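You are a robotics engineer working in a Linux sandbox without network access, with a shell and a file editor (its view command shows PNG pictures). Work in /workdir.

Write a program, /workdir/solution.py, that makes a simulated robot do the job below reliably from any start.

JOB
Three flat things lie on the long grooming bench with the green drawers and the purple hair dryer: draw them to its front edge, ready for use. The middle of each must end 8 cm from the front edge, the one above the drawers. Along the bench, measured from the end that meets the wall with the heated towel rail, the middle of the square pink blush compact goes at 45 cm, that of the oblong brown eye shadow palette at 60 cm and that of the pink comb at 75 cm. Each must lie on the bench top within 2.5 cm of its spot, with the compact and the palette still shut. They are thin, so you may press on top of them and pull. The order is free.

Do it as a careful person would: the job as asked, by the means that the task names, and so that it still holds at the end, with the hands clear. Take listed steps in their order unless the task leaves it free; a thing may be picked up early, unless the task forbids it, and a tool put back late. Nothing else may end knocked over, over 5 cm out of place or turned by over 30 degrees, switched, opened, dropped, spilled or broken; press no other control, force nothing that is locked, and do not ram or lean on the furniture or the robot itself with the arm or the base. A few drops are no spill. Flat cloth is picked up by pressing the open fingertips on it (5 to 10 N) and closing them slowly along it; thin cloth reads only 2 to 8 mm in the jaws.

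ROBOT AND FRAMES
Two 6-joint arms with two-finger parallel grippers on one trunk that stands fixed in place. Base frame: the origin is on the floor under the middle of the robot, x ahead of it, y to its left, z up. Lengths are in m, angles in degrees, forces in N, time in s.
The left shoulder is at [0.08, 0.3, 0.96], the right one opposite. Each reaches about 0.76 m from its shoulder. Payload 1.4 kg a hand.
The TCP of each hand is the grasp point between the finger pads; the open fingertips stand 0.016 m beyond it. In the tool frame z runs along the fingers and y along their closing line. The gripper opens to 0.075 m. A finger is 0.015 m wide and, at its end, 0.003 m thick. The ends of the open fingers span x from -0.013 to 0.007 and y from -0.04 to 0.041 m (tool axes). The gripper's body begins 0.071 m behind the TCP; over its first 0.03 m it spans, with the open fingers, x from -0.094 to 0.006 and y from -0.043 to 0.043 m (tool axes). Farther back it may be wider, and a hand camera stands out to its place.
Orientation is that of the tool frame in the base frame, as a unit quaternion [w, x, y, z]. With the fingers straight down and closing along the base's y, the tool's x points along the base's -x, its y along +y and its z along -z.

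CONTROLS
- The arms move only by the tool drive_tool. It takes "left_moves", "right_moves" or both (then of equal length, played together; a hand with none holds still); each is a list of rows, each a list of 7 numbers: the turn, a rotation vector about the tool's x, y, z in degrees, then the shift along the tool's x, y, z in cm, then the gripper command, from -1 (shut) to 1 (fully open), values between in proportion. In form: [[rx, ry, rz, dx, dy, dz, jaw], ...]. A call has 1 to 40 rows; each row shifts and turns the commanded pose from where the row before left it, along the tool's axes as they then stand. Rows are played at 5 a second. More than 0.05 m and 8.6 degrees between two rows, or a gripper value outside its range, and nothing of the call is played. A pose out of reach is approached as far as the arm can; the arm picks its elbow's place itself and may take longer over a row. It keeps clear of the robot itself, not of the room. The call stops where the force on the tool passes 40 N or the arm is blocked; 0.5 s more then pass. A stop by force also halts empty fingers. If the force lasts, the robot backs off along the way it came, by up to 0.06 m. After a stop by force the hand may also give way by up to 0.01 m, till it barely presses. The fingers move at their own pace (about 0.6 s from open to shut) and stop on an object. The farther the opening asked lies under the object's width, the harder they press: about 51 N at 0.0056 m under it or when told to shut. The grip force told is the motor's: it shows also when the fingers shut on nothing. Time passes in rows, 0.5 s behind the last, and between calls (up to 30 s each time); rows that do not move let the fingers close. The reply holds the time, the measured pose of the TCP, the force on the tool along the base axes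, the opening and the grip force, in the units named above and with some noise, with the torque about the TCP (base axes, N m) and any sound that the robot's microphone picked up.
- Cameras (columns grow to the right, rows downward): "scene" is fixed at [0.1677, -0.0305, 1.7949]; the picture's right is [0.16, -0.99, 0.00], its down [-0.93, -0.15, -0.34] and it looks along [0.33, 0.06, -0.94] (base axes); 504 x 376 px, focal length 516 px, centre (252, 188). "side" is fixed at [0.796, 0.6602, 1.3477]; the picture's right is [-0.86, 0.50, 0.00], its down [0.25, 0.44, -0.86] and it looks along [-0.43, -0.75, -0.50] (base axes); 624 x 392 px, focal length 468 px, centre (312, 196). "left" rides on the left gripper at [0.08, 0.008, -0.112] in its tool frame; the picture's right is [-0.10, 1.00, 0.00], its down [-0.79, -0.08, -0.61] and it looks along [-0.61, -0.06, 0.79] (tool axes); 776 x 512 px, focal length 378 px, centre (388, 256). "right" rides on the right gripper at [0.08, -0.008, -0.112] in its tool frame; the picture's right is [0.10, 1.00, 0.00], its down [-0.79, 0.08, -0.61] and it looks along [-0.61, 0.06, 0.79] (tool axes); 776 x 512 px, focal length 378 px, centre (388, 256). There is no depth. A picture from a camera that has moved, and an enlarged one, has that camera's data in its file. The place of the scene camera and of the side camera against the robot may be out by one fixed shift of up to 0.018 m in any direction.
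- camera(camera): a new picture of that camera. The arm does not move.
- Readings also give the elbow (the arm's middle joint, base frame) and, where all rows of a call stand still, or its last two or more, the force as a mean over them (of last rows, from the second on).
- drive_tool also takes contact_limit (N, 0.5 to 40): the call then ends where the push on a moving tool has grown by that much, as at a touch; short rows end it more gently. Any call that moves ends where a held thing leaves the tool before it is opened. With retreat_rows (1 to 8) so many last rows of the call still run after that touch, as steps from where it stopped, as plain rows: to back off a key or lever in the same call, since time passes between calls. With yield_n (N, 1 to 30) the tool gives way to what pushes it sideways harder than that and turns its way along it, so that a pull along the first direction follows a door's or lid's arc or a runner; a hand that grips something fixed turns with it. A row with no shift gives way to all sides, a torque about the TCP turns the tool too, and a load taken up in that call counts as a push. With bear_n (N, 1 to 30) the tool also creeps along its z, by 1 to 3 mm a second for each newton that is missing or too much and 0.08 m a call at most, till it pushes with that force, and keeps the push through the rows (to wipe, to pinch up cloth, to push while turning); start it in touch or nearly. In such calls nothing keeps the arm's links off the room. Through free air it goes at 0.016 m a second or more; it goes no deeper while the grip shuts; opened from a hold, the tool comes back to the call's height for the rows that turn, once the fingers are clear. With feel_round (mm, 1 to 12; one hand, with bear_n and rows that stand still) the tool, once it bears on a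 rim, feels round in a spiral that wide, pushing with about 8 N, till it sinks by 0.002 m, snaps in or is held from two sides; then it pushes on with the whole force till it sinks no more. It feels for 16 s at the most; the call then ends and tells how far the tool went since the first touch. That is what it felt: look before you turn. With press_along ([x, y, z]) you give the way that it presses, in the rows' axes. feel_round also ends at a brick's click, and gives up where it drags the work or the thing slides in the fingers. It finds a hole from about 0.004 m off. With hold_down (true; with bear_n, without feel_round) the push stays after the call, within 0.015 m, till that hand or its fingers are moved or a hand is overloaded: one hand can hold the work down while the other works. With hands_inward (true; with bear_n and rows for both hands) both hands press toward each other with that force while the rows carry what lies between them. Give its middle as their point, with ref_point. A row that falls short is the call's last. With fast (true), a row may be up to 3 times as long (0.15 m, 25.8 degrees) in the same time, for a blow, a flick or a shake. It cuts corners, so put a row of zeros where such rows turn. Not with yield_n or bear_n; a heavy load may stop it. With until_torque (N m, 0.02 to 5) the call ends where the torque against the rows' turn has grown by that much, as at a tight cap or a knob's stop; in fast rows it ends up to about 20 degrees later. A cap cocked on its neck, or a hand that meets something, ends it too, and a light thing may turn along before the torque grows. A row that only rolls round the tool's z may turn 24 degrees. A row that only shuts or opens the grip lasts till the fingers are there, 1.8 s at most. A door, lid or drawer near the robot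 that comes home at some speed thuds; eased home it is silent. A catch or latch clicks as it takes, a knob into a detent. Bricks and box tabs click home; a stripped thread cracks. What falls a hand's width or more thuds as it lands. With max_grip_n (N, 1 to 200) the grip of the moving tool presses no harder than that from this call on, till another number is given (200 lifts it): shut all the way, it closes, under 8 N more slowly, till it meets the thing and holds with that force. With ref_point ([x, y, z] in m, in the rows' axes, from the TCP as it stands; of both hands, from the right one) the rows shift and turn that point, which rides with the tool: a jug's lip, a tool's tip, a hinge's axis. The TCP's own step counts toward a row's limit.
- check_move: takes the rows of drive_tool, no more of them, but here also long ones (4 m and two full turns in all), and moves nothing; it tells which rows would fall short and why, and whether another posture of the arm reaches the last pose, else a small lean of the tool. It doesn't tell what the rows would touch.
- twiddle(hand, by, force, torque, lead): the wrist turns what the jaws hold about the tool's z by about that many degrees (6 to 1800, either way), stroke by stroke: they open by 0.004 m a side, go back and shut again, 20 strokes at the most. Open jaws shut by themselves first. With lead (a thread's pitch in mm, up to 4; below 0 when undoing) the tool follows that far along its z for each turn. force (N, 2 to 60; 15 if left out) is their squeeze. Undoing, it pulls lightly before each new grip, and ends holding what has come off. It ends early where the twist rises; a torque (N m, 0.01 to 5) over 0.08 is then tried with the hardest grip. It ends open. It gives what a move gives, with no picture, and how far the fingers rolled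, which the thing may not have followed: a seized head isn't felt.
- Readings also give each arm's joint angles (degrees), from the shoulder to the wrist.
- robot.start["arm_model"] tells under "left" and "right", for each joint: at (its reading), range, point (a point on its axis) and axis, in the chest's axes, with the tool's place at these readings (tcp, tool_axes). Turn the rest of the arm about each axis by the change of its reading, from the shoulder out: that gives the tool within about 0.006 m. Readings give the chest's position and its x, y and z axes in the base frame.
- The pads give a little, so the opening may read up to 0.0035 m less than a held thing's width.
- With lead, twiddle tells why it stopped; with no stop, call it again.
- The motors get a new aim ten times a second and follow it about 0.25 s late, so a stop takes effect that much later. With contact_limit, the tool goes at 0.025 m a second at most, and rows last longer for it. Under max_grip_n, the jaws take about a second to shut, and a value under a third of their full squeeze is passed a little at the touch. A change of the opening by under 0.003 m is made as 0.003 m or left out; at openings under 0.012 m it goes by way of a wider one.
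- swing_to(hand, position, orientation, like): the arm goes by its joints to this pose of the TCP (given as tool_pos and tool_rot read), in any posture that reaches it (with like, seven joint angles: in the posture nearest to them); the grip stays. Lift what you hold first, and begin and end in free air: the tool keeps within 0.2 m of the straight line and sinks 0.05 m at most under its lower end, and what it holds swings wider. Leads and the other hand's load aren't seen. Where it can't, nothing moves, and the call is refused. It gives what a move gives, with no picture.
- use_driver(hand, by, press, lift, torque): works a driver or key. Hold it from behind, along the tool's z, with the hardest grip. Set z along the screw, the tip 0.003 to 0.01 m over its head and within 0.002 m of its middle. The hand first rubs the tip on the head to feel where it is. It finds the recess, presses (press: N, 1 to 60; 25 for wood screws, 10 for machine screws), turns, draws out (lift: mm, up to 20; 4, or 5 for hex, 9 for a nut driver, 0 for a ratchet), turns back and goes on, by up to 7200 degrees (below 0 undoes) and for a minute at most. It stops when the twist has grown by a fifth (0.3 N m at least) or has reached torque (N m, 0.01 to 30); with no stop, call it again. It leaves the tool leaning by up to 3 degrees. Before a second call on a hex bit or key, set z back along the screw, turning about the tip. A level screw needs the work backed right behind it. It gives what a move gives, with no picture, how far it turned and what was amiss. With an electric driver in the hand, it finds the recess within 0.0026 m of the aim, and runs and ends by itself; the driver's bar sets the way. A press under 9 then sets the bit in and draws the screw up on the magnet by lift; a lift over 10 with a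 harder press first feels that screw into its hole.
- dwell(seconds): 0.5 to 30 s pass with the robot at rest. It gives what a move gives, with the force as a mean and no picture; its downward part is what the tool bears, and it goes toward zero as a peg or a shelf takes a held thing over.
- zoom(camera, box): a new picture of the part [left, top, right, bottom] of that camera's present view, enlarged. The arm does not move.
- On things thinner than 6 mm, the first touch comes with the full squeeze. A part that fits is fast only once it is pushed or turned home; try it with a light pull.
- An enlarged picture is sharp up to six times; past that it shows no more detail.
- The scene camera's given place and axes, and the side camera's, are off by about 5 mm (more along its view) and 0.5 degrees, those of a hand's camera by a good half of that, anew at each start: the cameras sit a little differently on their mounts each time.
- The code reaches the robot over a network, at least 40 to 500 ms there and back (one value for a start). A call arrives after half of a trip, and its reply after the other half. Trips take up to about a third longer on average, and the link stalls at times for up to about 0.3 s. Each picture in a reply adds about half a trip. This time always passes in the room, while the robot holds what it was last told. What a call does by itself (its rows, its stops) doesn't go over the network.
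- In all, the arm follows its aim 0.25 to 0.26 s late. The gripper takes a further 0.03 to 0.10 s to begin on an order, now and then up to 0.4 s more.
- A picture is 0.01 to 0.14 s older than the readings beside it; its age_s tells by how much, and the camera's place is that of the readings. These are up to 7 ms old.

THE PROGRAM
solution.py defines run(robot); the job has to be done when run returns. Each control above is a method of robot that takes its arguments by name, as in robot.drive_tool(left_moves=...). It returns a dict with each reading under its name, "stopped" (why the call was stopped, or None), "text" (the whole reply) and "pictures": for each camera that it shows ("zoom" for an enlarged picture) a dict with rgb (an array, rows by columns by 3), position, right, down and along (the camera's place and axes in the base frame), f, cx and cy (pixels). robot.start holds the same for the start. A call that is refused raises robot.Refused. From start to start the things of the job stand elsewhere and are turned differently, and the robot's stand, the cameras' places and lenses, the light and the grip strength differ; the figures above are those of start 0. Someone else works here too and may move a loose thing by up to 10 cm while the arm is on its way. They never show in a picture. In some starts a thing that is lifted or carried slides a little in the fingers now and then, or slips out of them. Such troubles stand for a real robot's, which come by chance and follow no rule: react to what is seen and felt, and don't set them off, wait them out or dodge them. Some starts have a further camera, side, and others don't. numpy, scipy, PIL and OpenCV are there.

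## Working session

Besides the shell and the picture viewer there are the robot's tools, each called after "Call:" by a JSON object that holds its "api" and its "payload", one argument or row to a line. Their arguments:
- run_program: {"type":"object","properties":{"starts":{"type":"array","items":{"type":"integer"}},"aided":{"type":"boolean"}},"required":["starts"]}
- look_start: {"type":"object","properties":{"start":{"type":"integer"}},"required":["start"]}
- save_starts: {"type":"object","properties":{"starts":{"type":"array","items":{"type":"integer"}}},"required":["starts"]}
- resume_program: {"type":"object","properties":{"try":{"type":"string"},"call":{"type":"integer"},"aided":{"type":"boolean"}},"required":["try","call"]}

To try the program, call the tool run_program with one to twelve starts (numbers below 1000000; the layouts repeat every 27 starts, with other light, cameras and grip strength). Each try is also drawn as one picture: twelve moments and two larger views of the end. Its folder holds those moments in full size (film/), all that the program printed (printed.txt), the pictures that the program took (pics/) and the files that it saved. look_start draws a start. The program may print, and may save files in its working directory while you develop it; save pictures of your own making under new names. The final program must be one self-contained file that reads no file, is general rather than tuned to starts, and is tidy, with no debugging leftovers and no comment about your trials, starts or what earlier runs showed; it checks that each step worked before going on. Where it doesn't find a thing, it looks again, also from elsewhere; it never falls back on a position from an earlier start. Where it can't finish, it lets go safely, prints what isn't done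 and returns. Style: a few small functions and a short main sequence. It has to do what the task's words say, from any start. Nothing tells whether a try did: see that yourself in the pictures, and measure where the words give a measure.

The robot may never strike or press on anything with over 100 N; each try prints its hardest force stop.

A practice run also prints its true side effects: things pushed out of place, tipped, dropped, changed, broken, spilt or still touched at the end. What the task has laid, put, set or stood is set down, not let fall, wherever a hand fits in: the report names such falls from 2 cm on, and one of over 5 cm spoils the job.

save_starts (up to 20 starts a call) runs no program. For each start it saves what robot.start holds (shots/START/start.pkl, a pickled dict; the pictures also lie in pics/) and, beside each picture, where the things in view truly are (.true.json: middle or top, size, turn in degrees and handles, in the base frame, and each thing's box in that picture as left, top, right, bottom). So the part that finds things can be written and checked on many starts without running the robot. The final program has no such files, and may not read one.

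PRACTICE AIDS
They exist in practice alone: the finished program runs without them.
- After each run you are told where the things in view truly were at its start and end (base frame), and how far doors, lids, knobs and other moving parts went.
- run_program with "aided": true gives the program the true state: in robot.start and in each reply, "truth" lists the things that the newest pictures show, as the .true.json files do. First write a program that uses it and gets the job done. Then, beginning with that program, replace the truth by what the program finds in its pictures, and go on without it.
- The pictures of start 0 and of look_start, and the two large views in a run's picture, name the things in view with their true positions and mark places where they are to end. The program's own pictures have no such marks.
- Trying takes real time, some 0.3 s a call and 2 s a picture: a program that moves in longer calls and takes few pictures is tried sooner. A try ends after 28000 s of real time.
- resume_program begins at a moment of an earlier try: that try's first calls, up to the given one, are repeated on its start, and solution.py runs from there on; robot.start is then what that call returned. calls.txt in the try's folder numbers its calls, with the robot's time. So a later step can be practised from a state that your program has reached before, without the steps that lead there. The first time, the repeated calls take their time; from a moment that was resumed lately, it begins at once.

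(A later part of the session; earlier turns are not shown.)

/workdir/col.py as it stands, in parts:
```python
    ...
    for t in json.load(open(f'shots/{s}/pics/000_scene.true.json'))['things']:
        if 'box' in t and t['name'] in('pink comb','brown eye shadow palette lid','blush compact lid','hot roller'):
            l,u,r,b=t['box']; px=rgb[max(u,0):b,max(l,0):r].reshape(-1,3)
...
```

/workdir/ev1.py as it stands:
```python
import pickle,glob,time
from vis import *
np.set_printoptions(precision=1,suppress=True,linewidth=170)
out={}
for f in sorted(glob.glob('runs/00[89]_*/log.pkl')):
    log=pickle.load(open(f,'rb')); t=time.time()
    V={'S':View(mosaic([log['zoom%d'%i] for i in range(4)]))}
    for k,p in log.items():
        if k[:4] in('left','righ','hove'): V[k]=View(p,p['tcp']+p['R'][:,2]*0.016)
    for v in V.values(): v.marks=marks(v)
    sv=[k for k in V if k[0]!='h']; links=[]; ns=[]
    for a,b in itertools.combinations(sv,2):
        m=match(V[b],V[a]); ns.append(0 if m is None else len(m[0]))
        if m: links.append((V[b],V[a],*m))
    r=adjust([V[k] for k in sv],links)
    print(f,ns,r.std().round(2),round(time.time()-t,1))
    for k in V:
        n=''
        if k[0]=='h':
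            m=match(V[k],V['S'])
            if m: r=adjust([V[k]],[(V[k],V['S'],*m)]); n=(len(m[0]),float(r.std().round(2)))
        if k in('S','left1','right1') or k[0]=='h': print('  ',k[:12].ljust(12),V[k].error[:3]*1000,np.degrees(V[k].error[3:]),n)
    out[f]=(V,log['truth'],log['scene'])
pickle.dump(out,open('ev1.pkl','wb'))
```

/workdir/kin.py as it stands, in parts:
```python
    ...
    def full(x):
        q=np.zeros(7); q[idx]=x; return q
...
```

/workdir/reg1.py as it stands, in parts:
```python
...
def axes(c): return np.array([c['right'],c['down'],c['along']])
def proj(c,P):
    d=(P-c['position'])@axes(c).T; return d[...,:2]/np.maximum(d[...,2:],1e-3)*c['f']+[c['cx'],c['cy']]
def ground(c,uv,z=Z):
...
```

View /workdir/view/a.png

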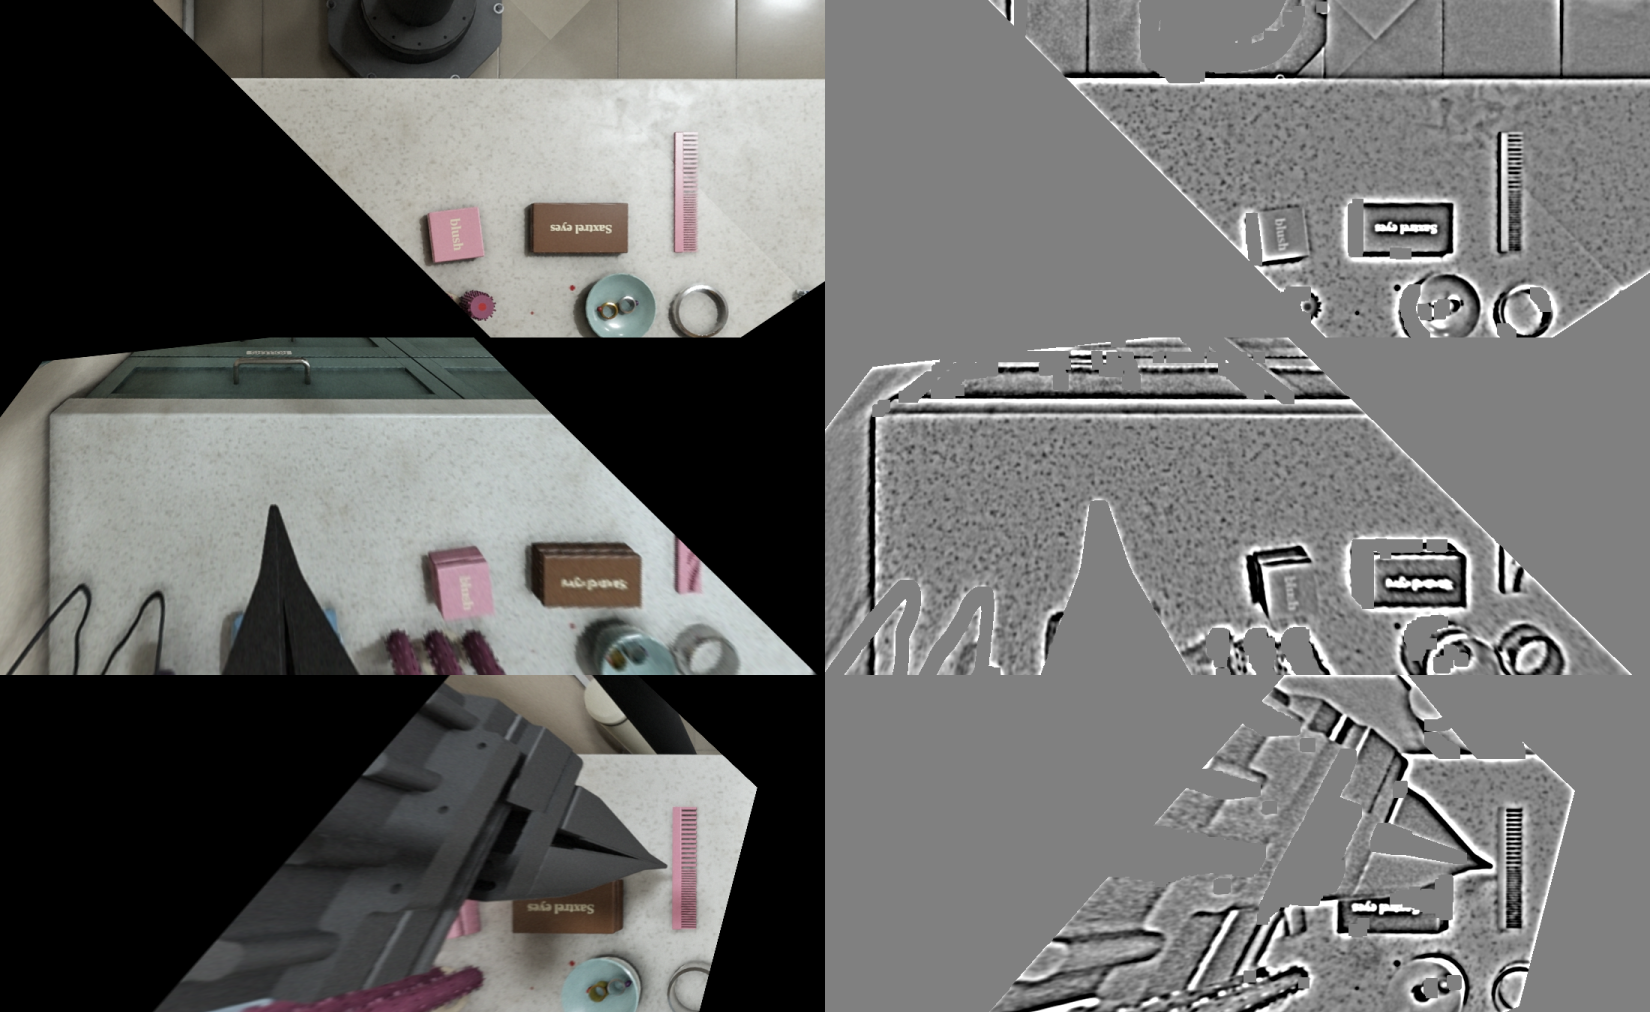

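```bash
cd /workdir
cat > vis.py <<'E'
import itertools
from collections import namedtuple
import cv2
import numpy as np
from scipy.optimize import least_squares, minimize
from scipy.spatial.transform import Rotation as Rot

Thing = namedtuple("Thing", "name colour length width height along")
THINGS = (Thing("blush compact", "pink", 0.066, 0.066, 0.017, 0.45),
          Thing("eye shadow palette", "brown", 0.125, 0.066, 0.015, 0.60),
          Thing("comb", "pink", 0.160, 0.031, 0.004, 0.75))
BENCH_Z = 0.88
CELL = 0.001
ORIGIN = np.array([0.25, -0.85])
XS, YS = ORIGIN[0] + CELL * np.arange(560), ORIGIN[1] + CELL * np.arange(1440)


class View:
    """A picture and its camera's pose, which may be corrected by a shift and a turn about a pivot."""

    def __init__(self, picture, tip=None):
        self.rgb, self.f = picture["rgb"], picture["f"]
        self.centre = np.array([picture["cx"], picture["cy"]])
        self.told = np.array(picture["position"]), np.array([picture[k] for k in ("right", "down", "along")])
        self.pivot = self.told[0] if tip is None else tip
        self.doubt = np.repeat([0.011, np.radians(0.5)] if tip is None else [0.005, np.radians(4)], 3)
        self.correct(np.zeros(6))

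    def correct(self, error):
        self.error = np.array(error)
        turn = Rot.from_rotvec(self.error[3:]).as_matrix()
        self.position = self.pivot + self.error[:3] + turn @ (self.told[0] - self.pivot)
        self.axes = self.told[1] @ turn.T

    def project(self, points):
        seen = (points - self.position) @ self.axes.T
        return seen[..., :2] / np.maximum(seen[..., 2:], 1e-3) * self.f + self.centre

    def cast(self, pixels):
        rays = np.c_[(pixels - self.centre) / self.f, np.ones(len(pixels))] @ self.axes
        return self.position + rays * (BENCH_Z - self.position[2]) / rays[:, 2:]

    def plan(self, height=0.0):
        grid = np.stack(np.broadcast_arrays(XS[:, None], YS[None, :], BENCH_Z + height), -1)
        rgb = cv2.remap(self.rgb, (self.project(grid) - 0.5).astype(np.float32), None, cv2.INTER_LINEAR)
        logs = np.log(rgb.astype(np.float32) + 4)
        strip = logs[(XS > 0.38) & (XS < 0.62)][::3, ::3].reshape(-1, 3)
        bright = strip[strip[:, 1] >= np.percentile(strip[:, 1], 99.5) - 0.3]
        red, green, blue = np.moveaxis(logs - np.median(bright, 0), -1, 0)
        return green, blur(red - green, 1), blur(blue - green, 1)


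def blur(image, cells):
    return cv2.GaussianBlur(image.astype(np.float32), (0, 0), cells)


def disc(cells):
    return cv2.getStructuringElement(cv2.MORPH_ELLIPSE, (cells, cells))


def is_bare(light, red, blue):
    return (light > -0.6) & (np.abs(red) < 0.07) & (np.abs(blue) < 0.12)


def speckle(view):
    light, red, blue = view.plan()
    bare = cv2.erode(cv2.morphologyEx(is_bare(light, red, blue).astype(np.uint8), cv2.MORPH_CLOSE, disc(5)), disc(5))
    fine, coarse = (blur(light * bare, s) / (blur(bare, s) + 1e-6) for s in (1.2, 6))
    return np.clip((fine - coarse) * bare / 0.1, -1, 1), bare


def landmarks(view):
    texture, bare = speckle(view)
    points, codes = cv2.SIFT_create(contrastThreshold=0.02).detectAndCompute((128 + 127 * texture).astype(np.uint8), bare)
    places = ORIGIN + CELL * np.reshape([p.pt[::-1] for p in points], (-1, 2))
    return view.project(np.c_[places, np.full(len(places), BENCH_Z)]), codes


def link(a, b):
    (pixels_a, codes_a), (pixels_b, codes_b) = a.marks, b.marks
    if min(len(pixels_a), len(pixels_b)) < 12:
        return None
    on_a, on_b = a.cast(pixels_a)[:, :2], b.cast(pixels_b)[:, :2]
    near = (cdist(on_a, on_b) < 0.15).astype(np.uint8)
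    pairs = [(m[0].queryIdx, m[0].trainIdx) for m in cv2.BFMatcher().knnMatch(codes_a, codes_b, 2, mask=near)
             if len(m) == 2 and m[0].distance < 0.8 * m[1].distance]
    if len(pairs) < 12:
        return None
    i, j = np.transpose(pairs)
    good = cv2.findHomography(on_a[i], on_b[j], cv2.RANSAC, 0.0015)[1].ravel() > 0
    return (a, b, pixels_a[i[good]], pixels_b[j[good]]) if good.sum() >= 12 else None


def adjust(views, links):
    def misfit(errors):
        for view, error in zip(views, errors.reshape(-1, 6)):
            view.correct(error)
        return np.concatenate([view.error / view.doubt for view in views]
                              + [(a.project(b.cast(in_b)) - in_a).ravel() for a, b, in_a, in_b in links])
    return misfit(least_squares(misfit, np.concatenate([view.error for view in views]), x_scale=0.01).x)[6*len(views):]


def corners(thing, pose):
    c, s = np.cos(pose[2]), np.sin(pose[2])
    signs = np.array([[1, 1], [1, -1], [-1, -1], [-1, 1]])
    return pose[:2] + signs * [thing.length / 2, thing.width / 2] @ np.array([[c, s], [-s, c]])


def covered(image, points):
    """The values of a plan inside the convex hull of some points."""
    cells = (points - ORIGIN)[:, ::-1] / CELL
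    low = np.maximum(cells.min(0).astype(int), 0)
    high = np.maximum(cells.max(0).astype(int) + 2, low)
    window = image[low[1]:high[1], low[0]:high[0]]
    mask = np.zeros(window.shape, np.uint8)
    if mask.size:
        cv2.fillConvexPoly(mask, cv2.convexHull(((cells - low) * 16).astype(np.int32)), 1, shift=4)
    return window[mask > 0]


def tint(thing, light, red, blue):
    if thing.colour == "pink":
        like = np.clip((red - 0.06) / 0.08, 0, 1) * (blue > 0) * (light > -0.9)
    else:
        like = np.clip((red - 0.08) / 0.1, 0, 1) * (blue < -0.4 * red) * (light < -0.2)
    return cv2.morphologyEx(like.astype(np.float32), cv2.MORPH_CLOSE, disc(9))


def best_guess(thing, colour, evidence):
    colour, evidence = (cv2.resize(a, None, fx=0.25, fy=0.25, interpolation=cv2.INTER_AREA) for a in (colour, evidence))
    x, y = np.mgrid[-28:29, -28:29] * 4 * CELL
    guesses = []
    for yaw in np.radians(np.arange(0, 180, 6)):
        c, s = np.cos(yaw), np.sin(yaw)
        out = np.maximum(np.abs(x * c + y * s) - thing.length / 2, np.abs(y * c - x * s) - thing.width / 2)
        inside, rim = (m / m.sum() for m in (out < 0, (out > 0.008) & (out < 0.022)))
        score = cv2.filter2D(evidence, -1, inside) - 1.5 * cv2.filter2D(colour, -1, rim)
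        cell = np.unravel_index(score.argmax(), score.shape)
        guesses.append((score[cell], *(ORIGIN + (4 * np.array(cell) + 1.5) * CELL), yaw))
    return np.array(max(guesses))


def locate(view, thing, region):
    plan = view.plan(thing.height)
    colour = tint(thing, *plan) * region
    evidence = blur(colour - (1 - colour) * is_bare(*plan), 1)
    score, *guess = best_guess(thing, colour, evidence)
    sink = thing.height / (view.position[2] - BENCH_Z)

    def outline(pose):
        top = corners(thing, pose)
        return np.vstack([top, top + sink * (view.position[:2] - top)])

    steps = np.vstack([np.zeros(3), np.diag([0.006, 0.006, 0.08])])
    pose = minimize(lambda p: -covered(evidence, outline(p)).sum(), guess, method="Nelder-Mead",
                    options={"initial_simplex": guess + steps, "xatol": 2e-4, "fatol": 2}).x
    return pose, score, covered(evidence, outline(pose)).mean()

from scipy.spatial.distance import cdist
def mosaic(zs):
    return dict(zs[0],rgb=np.vstack([np.hstack([zs[0]['rgb'],zs[1]['rgb']]),np.hstack([zs[2]['rgb'],zs[3]['rgb']])]))
E
python3 - <<'E'
s=open('/workdir/ev1.py').read()
s=s.replace('marks(v)','landmarks(v)').replace("m=match(V[b],V[a]); ns.append(0 if m is None else len(m[0]))","m=link(V[b],V[a]); ns.append(0 if m is None else len(m[2]))").replace("links.append((V[b],V[a],*m))","links.append(m)")
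s=s[:s.index("    for k in V:\n        n=''")]+'''    for k in V:
        if k[0]=='h':
            V[k].correct(V['left1' if V[k].pivot[1]>0 else 'right1'].error)
            V[k].marks=landmarks(V[k])
            L=[m for m in (link(V[k],V[o]) for o in sv) if m]
            r=adjust([V[k]],L); print('  ',k[6:12],V[k].error[:3]*1000,np.degrees(V[k].error[3:]),[len(m[2]) for m in L],r.std().round(2))
    out[f]=(V,log['truth'],log['scene'])
pickle.dump(out,open('ev1.pkl','wb'))
'''
open('/workdir/ev1.py','w').write(s)
E
python3 ev1.py
cat > ev3.py <<'E'
import pickle,json,time
from vis import *
np.set_printoptions(precision=1,suppress=True,linewidth=170)
N=['blush compact','brown eye shadow palette','pink comb']
for s in range(40):
    d=pickle.load(open(f'shots/{s}/start.pkl','rb')); v=View(d['pictures']['scene'])
    T={t['name']:t for c in('scene','side') for t in json.load(open(f'shots/{s}/pics/000_{c}.true.json'))['things']}
    region=(XS[:,None]>T['clips drawer']['centre'][0]-0.22)&(YS[None]>T['clips drawer']['centre'][1]-0.3); o=[]
    for th,n in zip(THINGS,N):
        p,sc,m=locate(v,th,region); e=(p[:2]-T[n]['centre'][:2])*1000
        if np.abs(e).max()>25 or sc<0.7 or m<0.8: o.append(f"{n[:6]} {e} {(np.degrees(p[2])-T[n]['yaw']+45)%90-45:.0f} {sc:.2f} {m:.2f}")
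    if o: print(s,*o)
E
python3 ev3.py
```

```text
runs/008_start3/log.pkl [410, 651, 371, 390, 471, 1101, 99, 25, 124, 178, 70, 182, 280, 384, 250] 0.37 5.9
   blush  [-0.9 -5.4 -6.7] [-1.8  2.8 -0.7] [221, 54, 76, 92, 77] 0.83
   brown  [ 0.9 -8.5  0.7] [ 2.9 -1.6 -1.3] [295, 98, 153, 79, 72] 0.79
   pink c [ 2.8 -5.9  0.5] [ 2.4 -0.6 -2.4] [290, 140, 201, 28] 0.7
runs/009_start14/log.pkl [862, 1308, 784, 585, 1028, 1451, 321, 120, 582, 604, 388, 1001, 1239, 1181, 744] 0.34 5.6
   blush  [ 1.3 -1.4 -0.4] [ 1.2 -0.1  0. ] [308, 58, 130, 179, 235, 224] 0.63
   brown  [ 1.5 -2.6 -2. ] [0.5 0.3 0.3] [272, 161, 214, 132, 142] 0.56
   pink c [ 3.6 -0.6  2.5] [0.3 0.5 2.1] [295, 283, 373, 12, 19, 165] 0.63
runs/009_start16/log.pkl [1435, 2056, 858, 713, 1265, 1731, 429, 168, 745, 851, 613, 1286, 1180, 1596, 1052] 0.29 6.0
   blush  [ -3.2 -18.  -13.5] [-1.8  5.9 -3.2] [459, 185, 354, 215, 152, 249] 0.54
   brown  [ 0.9 -2.7  1.5] [ 0.4 -0.1 -1.3] [495, 323, 500, 312, 240, 470] 0.49
   pink c [ 3.3 -1.   2.6] [-0.3 -0.3 -1.3] [481, 366, 413, 57] 0.54
runs/009_start18/log.pkl [304, 476, 1057, 789, 1304, 195, 86, 41, 169, 169, 106, 265, 677, 1026, 690] 0.34 5.8
   blush  [ 0.5 -3.9 -4.5] [-2.   2.8  1.2] [369, 20, 48, 147, 205, 178] 0.65
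   brown  [-0.3 -9.2  1.7] [ 1.8 -1.6 -2.7] [276, 59, 52, 117, 45, 140] 0.78
   pink c [ 3.2 -5.5  1.4] [ 1.6 -0.9 -3.2] [235, 47, 75, 68] 0.8
runs/009_start20/log.pkl [393, 548, 336, 329, 495, 315, 76, 37, 118, 121, 123, 197, 456, 428, 348] 0.43 5.4
   blush  [ 1.9  0.7 -2.9] [-2.2  2.3  2. ] [290, 38, 102, 120, 170] 0.83
   brown  [ 4.   6.  -6.8] [ 0.6  1.9 -0.7] [308, 96, 76, 63, 71] 0.78
   pink c [ 2.7  4.3 -4.1] [-0.4  1.9 -0.5] [216, 80, 97, 40] 0.78
runs/009_start31/log.pkl [702, 1169, 888, 697, 1244, 900, 155, 55, 265, 306, 218, 564, 953, 1375, 926] 0.32 6.3
   blush  [  4.8 -12.9  -0.9] [1.8 2.4 1.1] [245, 41, 120, 129, 165, 189] 0.71
   brown  [ 8.5 -3.9 -0.6] [ 4.8 -0.9 -0.9] [298, 157, 208, 105, 22, 172] 0.76
   pink c [ 6.3 -3.8 -0. ] [ 4.   0.9 -1.9] [395, 190, 302, 101] 0.77
runs/009_start6/log.pkl [64, 125, 155, 185, 170, 189, 31, 15, 55, 59, 31, 93, 197, 252, 240] 0.46 5.3
   blush  [ 0.  -1.7 -4. ] [-0.9  1.1 -0.6] [80, 13, 12, 19] 1.47
   brown  [ 1.6  1.4 -5.5] [ 0.3  2.3 -3.8] [82, 20, 53, 35, 47] 1.38
   pink c [ 2.7 -1.6 -1.2] [-0.8  2.4 -3.8] [28, 39, 82, 28] 0.9
runs/009_start8/log.pkl [499, 723, 625, 388, 831, 1472, 429, 125, 600, 729, 467, 1102, 811, 1253, 706] 0.33 6.0
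   blush  [ 3.  -0.5 -1.7] [-0.2  0.5 -2.2] [113, 24, 115, 116, 149, 143] 0.73
   brown  [ 2.6 -0.2 -2.8] [-0.1  0.6 -2.3] [135, 97, 128, 91, 31, 88] 0.64
   pink c [-3.3  3.9 -3. ] [ 0.9  2.4 -0.3] [263, 238, 273, 25, 135] 0.68
6 pink c [ 13.9 -12.5] 1 0.23 0.08
7 pink c [  2.8 -20.6] -0 0.91 0.74
11 blush  [ 26.5 -15.3] -1 0.99 0.97 brown  [ 27.  -15.8] -0 0.98 0.92 pink c [ 27.6 -12. ] 0 0.73 0.68
12 pink c [ 8.3 -4.8] -0 0.80 0.70
14 pink c [ 3.5 -8.7] 0 0.78 0.72
16 pink c [-3.7 -9.8] 0 0.53 0.43
20 pink c [-17.9   7.1] 0 0.86 0.78
29 pink c [15.2  4.2] -0 0.77 0.71
```

```bash
cd /workdir; cat > ev4.py <<'E'
import pickle
from vis import *
np.set_printoptions(precision=1,suppress=True,linewidth=170)
out=pickle.load(open('ev1.pkl','rb'))
N=['blush compact','brown eye shadow palette','pink comb']
rows=[]
for f,(V,T,sc) in out.items():
    T={t['name']:t for t in T}; ex,wy=T['clips drawer']['centre'][0]-0.195,T['clips drawer']['centre'][1]-0.301
    region=(XS[:,None]>ex-0.03)&(YS[None]>wy)
    o=[]
    for th,n in zip(THINGS,N):
        p,s,m=locate(V['S'],th,region); q,s2,m2=locate(V['hover '+n],th,region)
        o.append(f"{(p[:2]-T[n]['centre'][:2])*1000} {s:.2f} hov{(q-p)[:2]*1000} {s2:.2f} {m2:.2f} |")
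    print(f[9:16],*o)
    sv=[k for k in V if k[0]!='h']
    L=[V[k].plan()[0] for k in sv]
    ims=[]
    for ax in (1,0):
        D=[np.clip(np.gradient(blur(l,1.2),axis=ax)/0.015,-1,1) for l in L]
        A=sum(a*b for a,b in itertools.combinations(D,2))
        ims.append(np.clip(blur(A,2)*128+40,0,255)[40:400])
    if f[9:16] in('start6/','start18','start20'): rows.append(np.hstack([ims[0][:,100:],ims[1][:,100:600]]))
cv2.imwrite('view/a.png',cv2.resize(np.vstack(rows).astype(np.uint8),None,fx=.75,fy=.75,interpolation=cv2.INTER_AREA))
E
python3 ev4.py
```

```text
start3/ [ 2.8 -1.5] 0.97 hov[-0.2 -1.4] 0.85 0.79 | [ 2.4 -1.8] 0.97 hov[-0.5  1.8] 0.82 0.83 | [ 1.  -0.2] 0.99 hov[-0.   0.4] 0.99 0.92 |
start14 [ 2.4 -2.3] 0.98 hov[ 0.4 -1.2] 0.87 0.82 | [ 3.3 -3.8] 0.99 hov[ 0.5 -1.9] 0.70 0.71 | [ 3.3 -3.4] 0.99 hov[ 0.6 -0.3] 0.99 0.92 |
start16 [ 3.8 -1. ] 0.98 hov[ 1.3 -1.4] 0.65 0.61 | [ 5.2 -0.1] 0.94 hov[ 0. -1.] 0.83 0.85 | [4.5 2.3] 0.99 hov[  2.  -45.7] 0.87 0.82 |
start18 [ 2.3 -0.9] 0.99 hov[ 1.1 -2.4] 0.84 0.79 | [ 2.3 -0.5] 0.92 hov[0.  0.5] 0.85 0.85 | [0.7 0.9] 0.97 hov[0.1 0.4] 0.99 0.92 |
start20 [ 2.8 -1.4] 0.97 hov[ 0.4 -1.9] 0.84 0.82 | [ 3.2 -1.7] 0.95 hov[-0.2  1.2] 0.83 0.83 | [3.2 0.3] 1.00 hov[-0.3  0.8] 1.00 0.93 |
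start31 [ 6.6 -3.3] 0.98 hov[ 2.3 -3.1] 0.80 0.74 | [ 5.4 -3.8] 0.93 hov[-0.3  1. ] 0.84 0.85 | [ 3.2 -3. ] 0.99 hov[-0.   0.4] 1.00 0.92 |
start6/ [ 3.7 -0.7] 0.95 hov[-0.7 -2. ] 0.90 0.82 | [ 5.2 -2.7] 0.87 hov[-2.   1.7] 0.80 0.80 | [ 5.2 -1.2] 0.54 hov[-1.2  1.1] 1.00 0.91 |
start8/ [4.1 1.2] 0.99 hov[ 0.1 -0.1] 0.86 0.83 | [4.  1.3] 0.94 hov[-1.2 -1.2] 0.84 0.85 | [2.3 2.5] 0.99 hov[-0.1  0.6] 0.99 0.93 |
```

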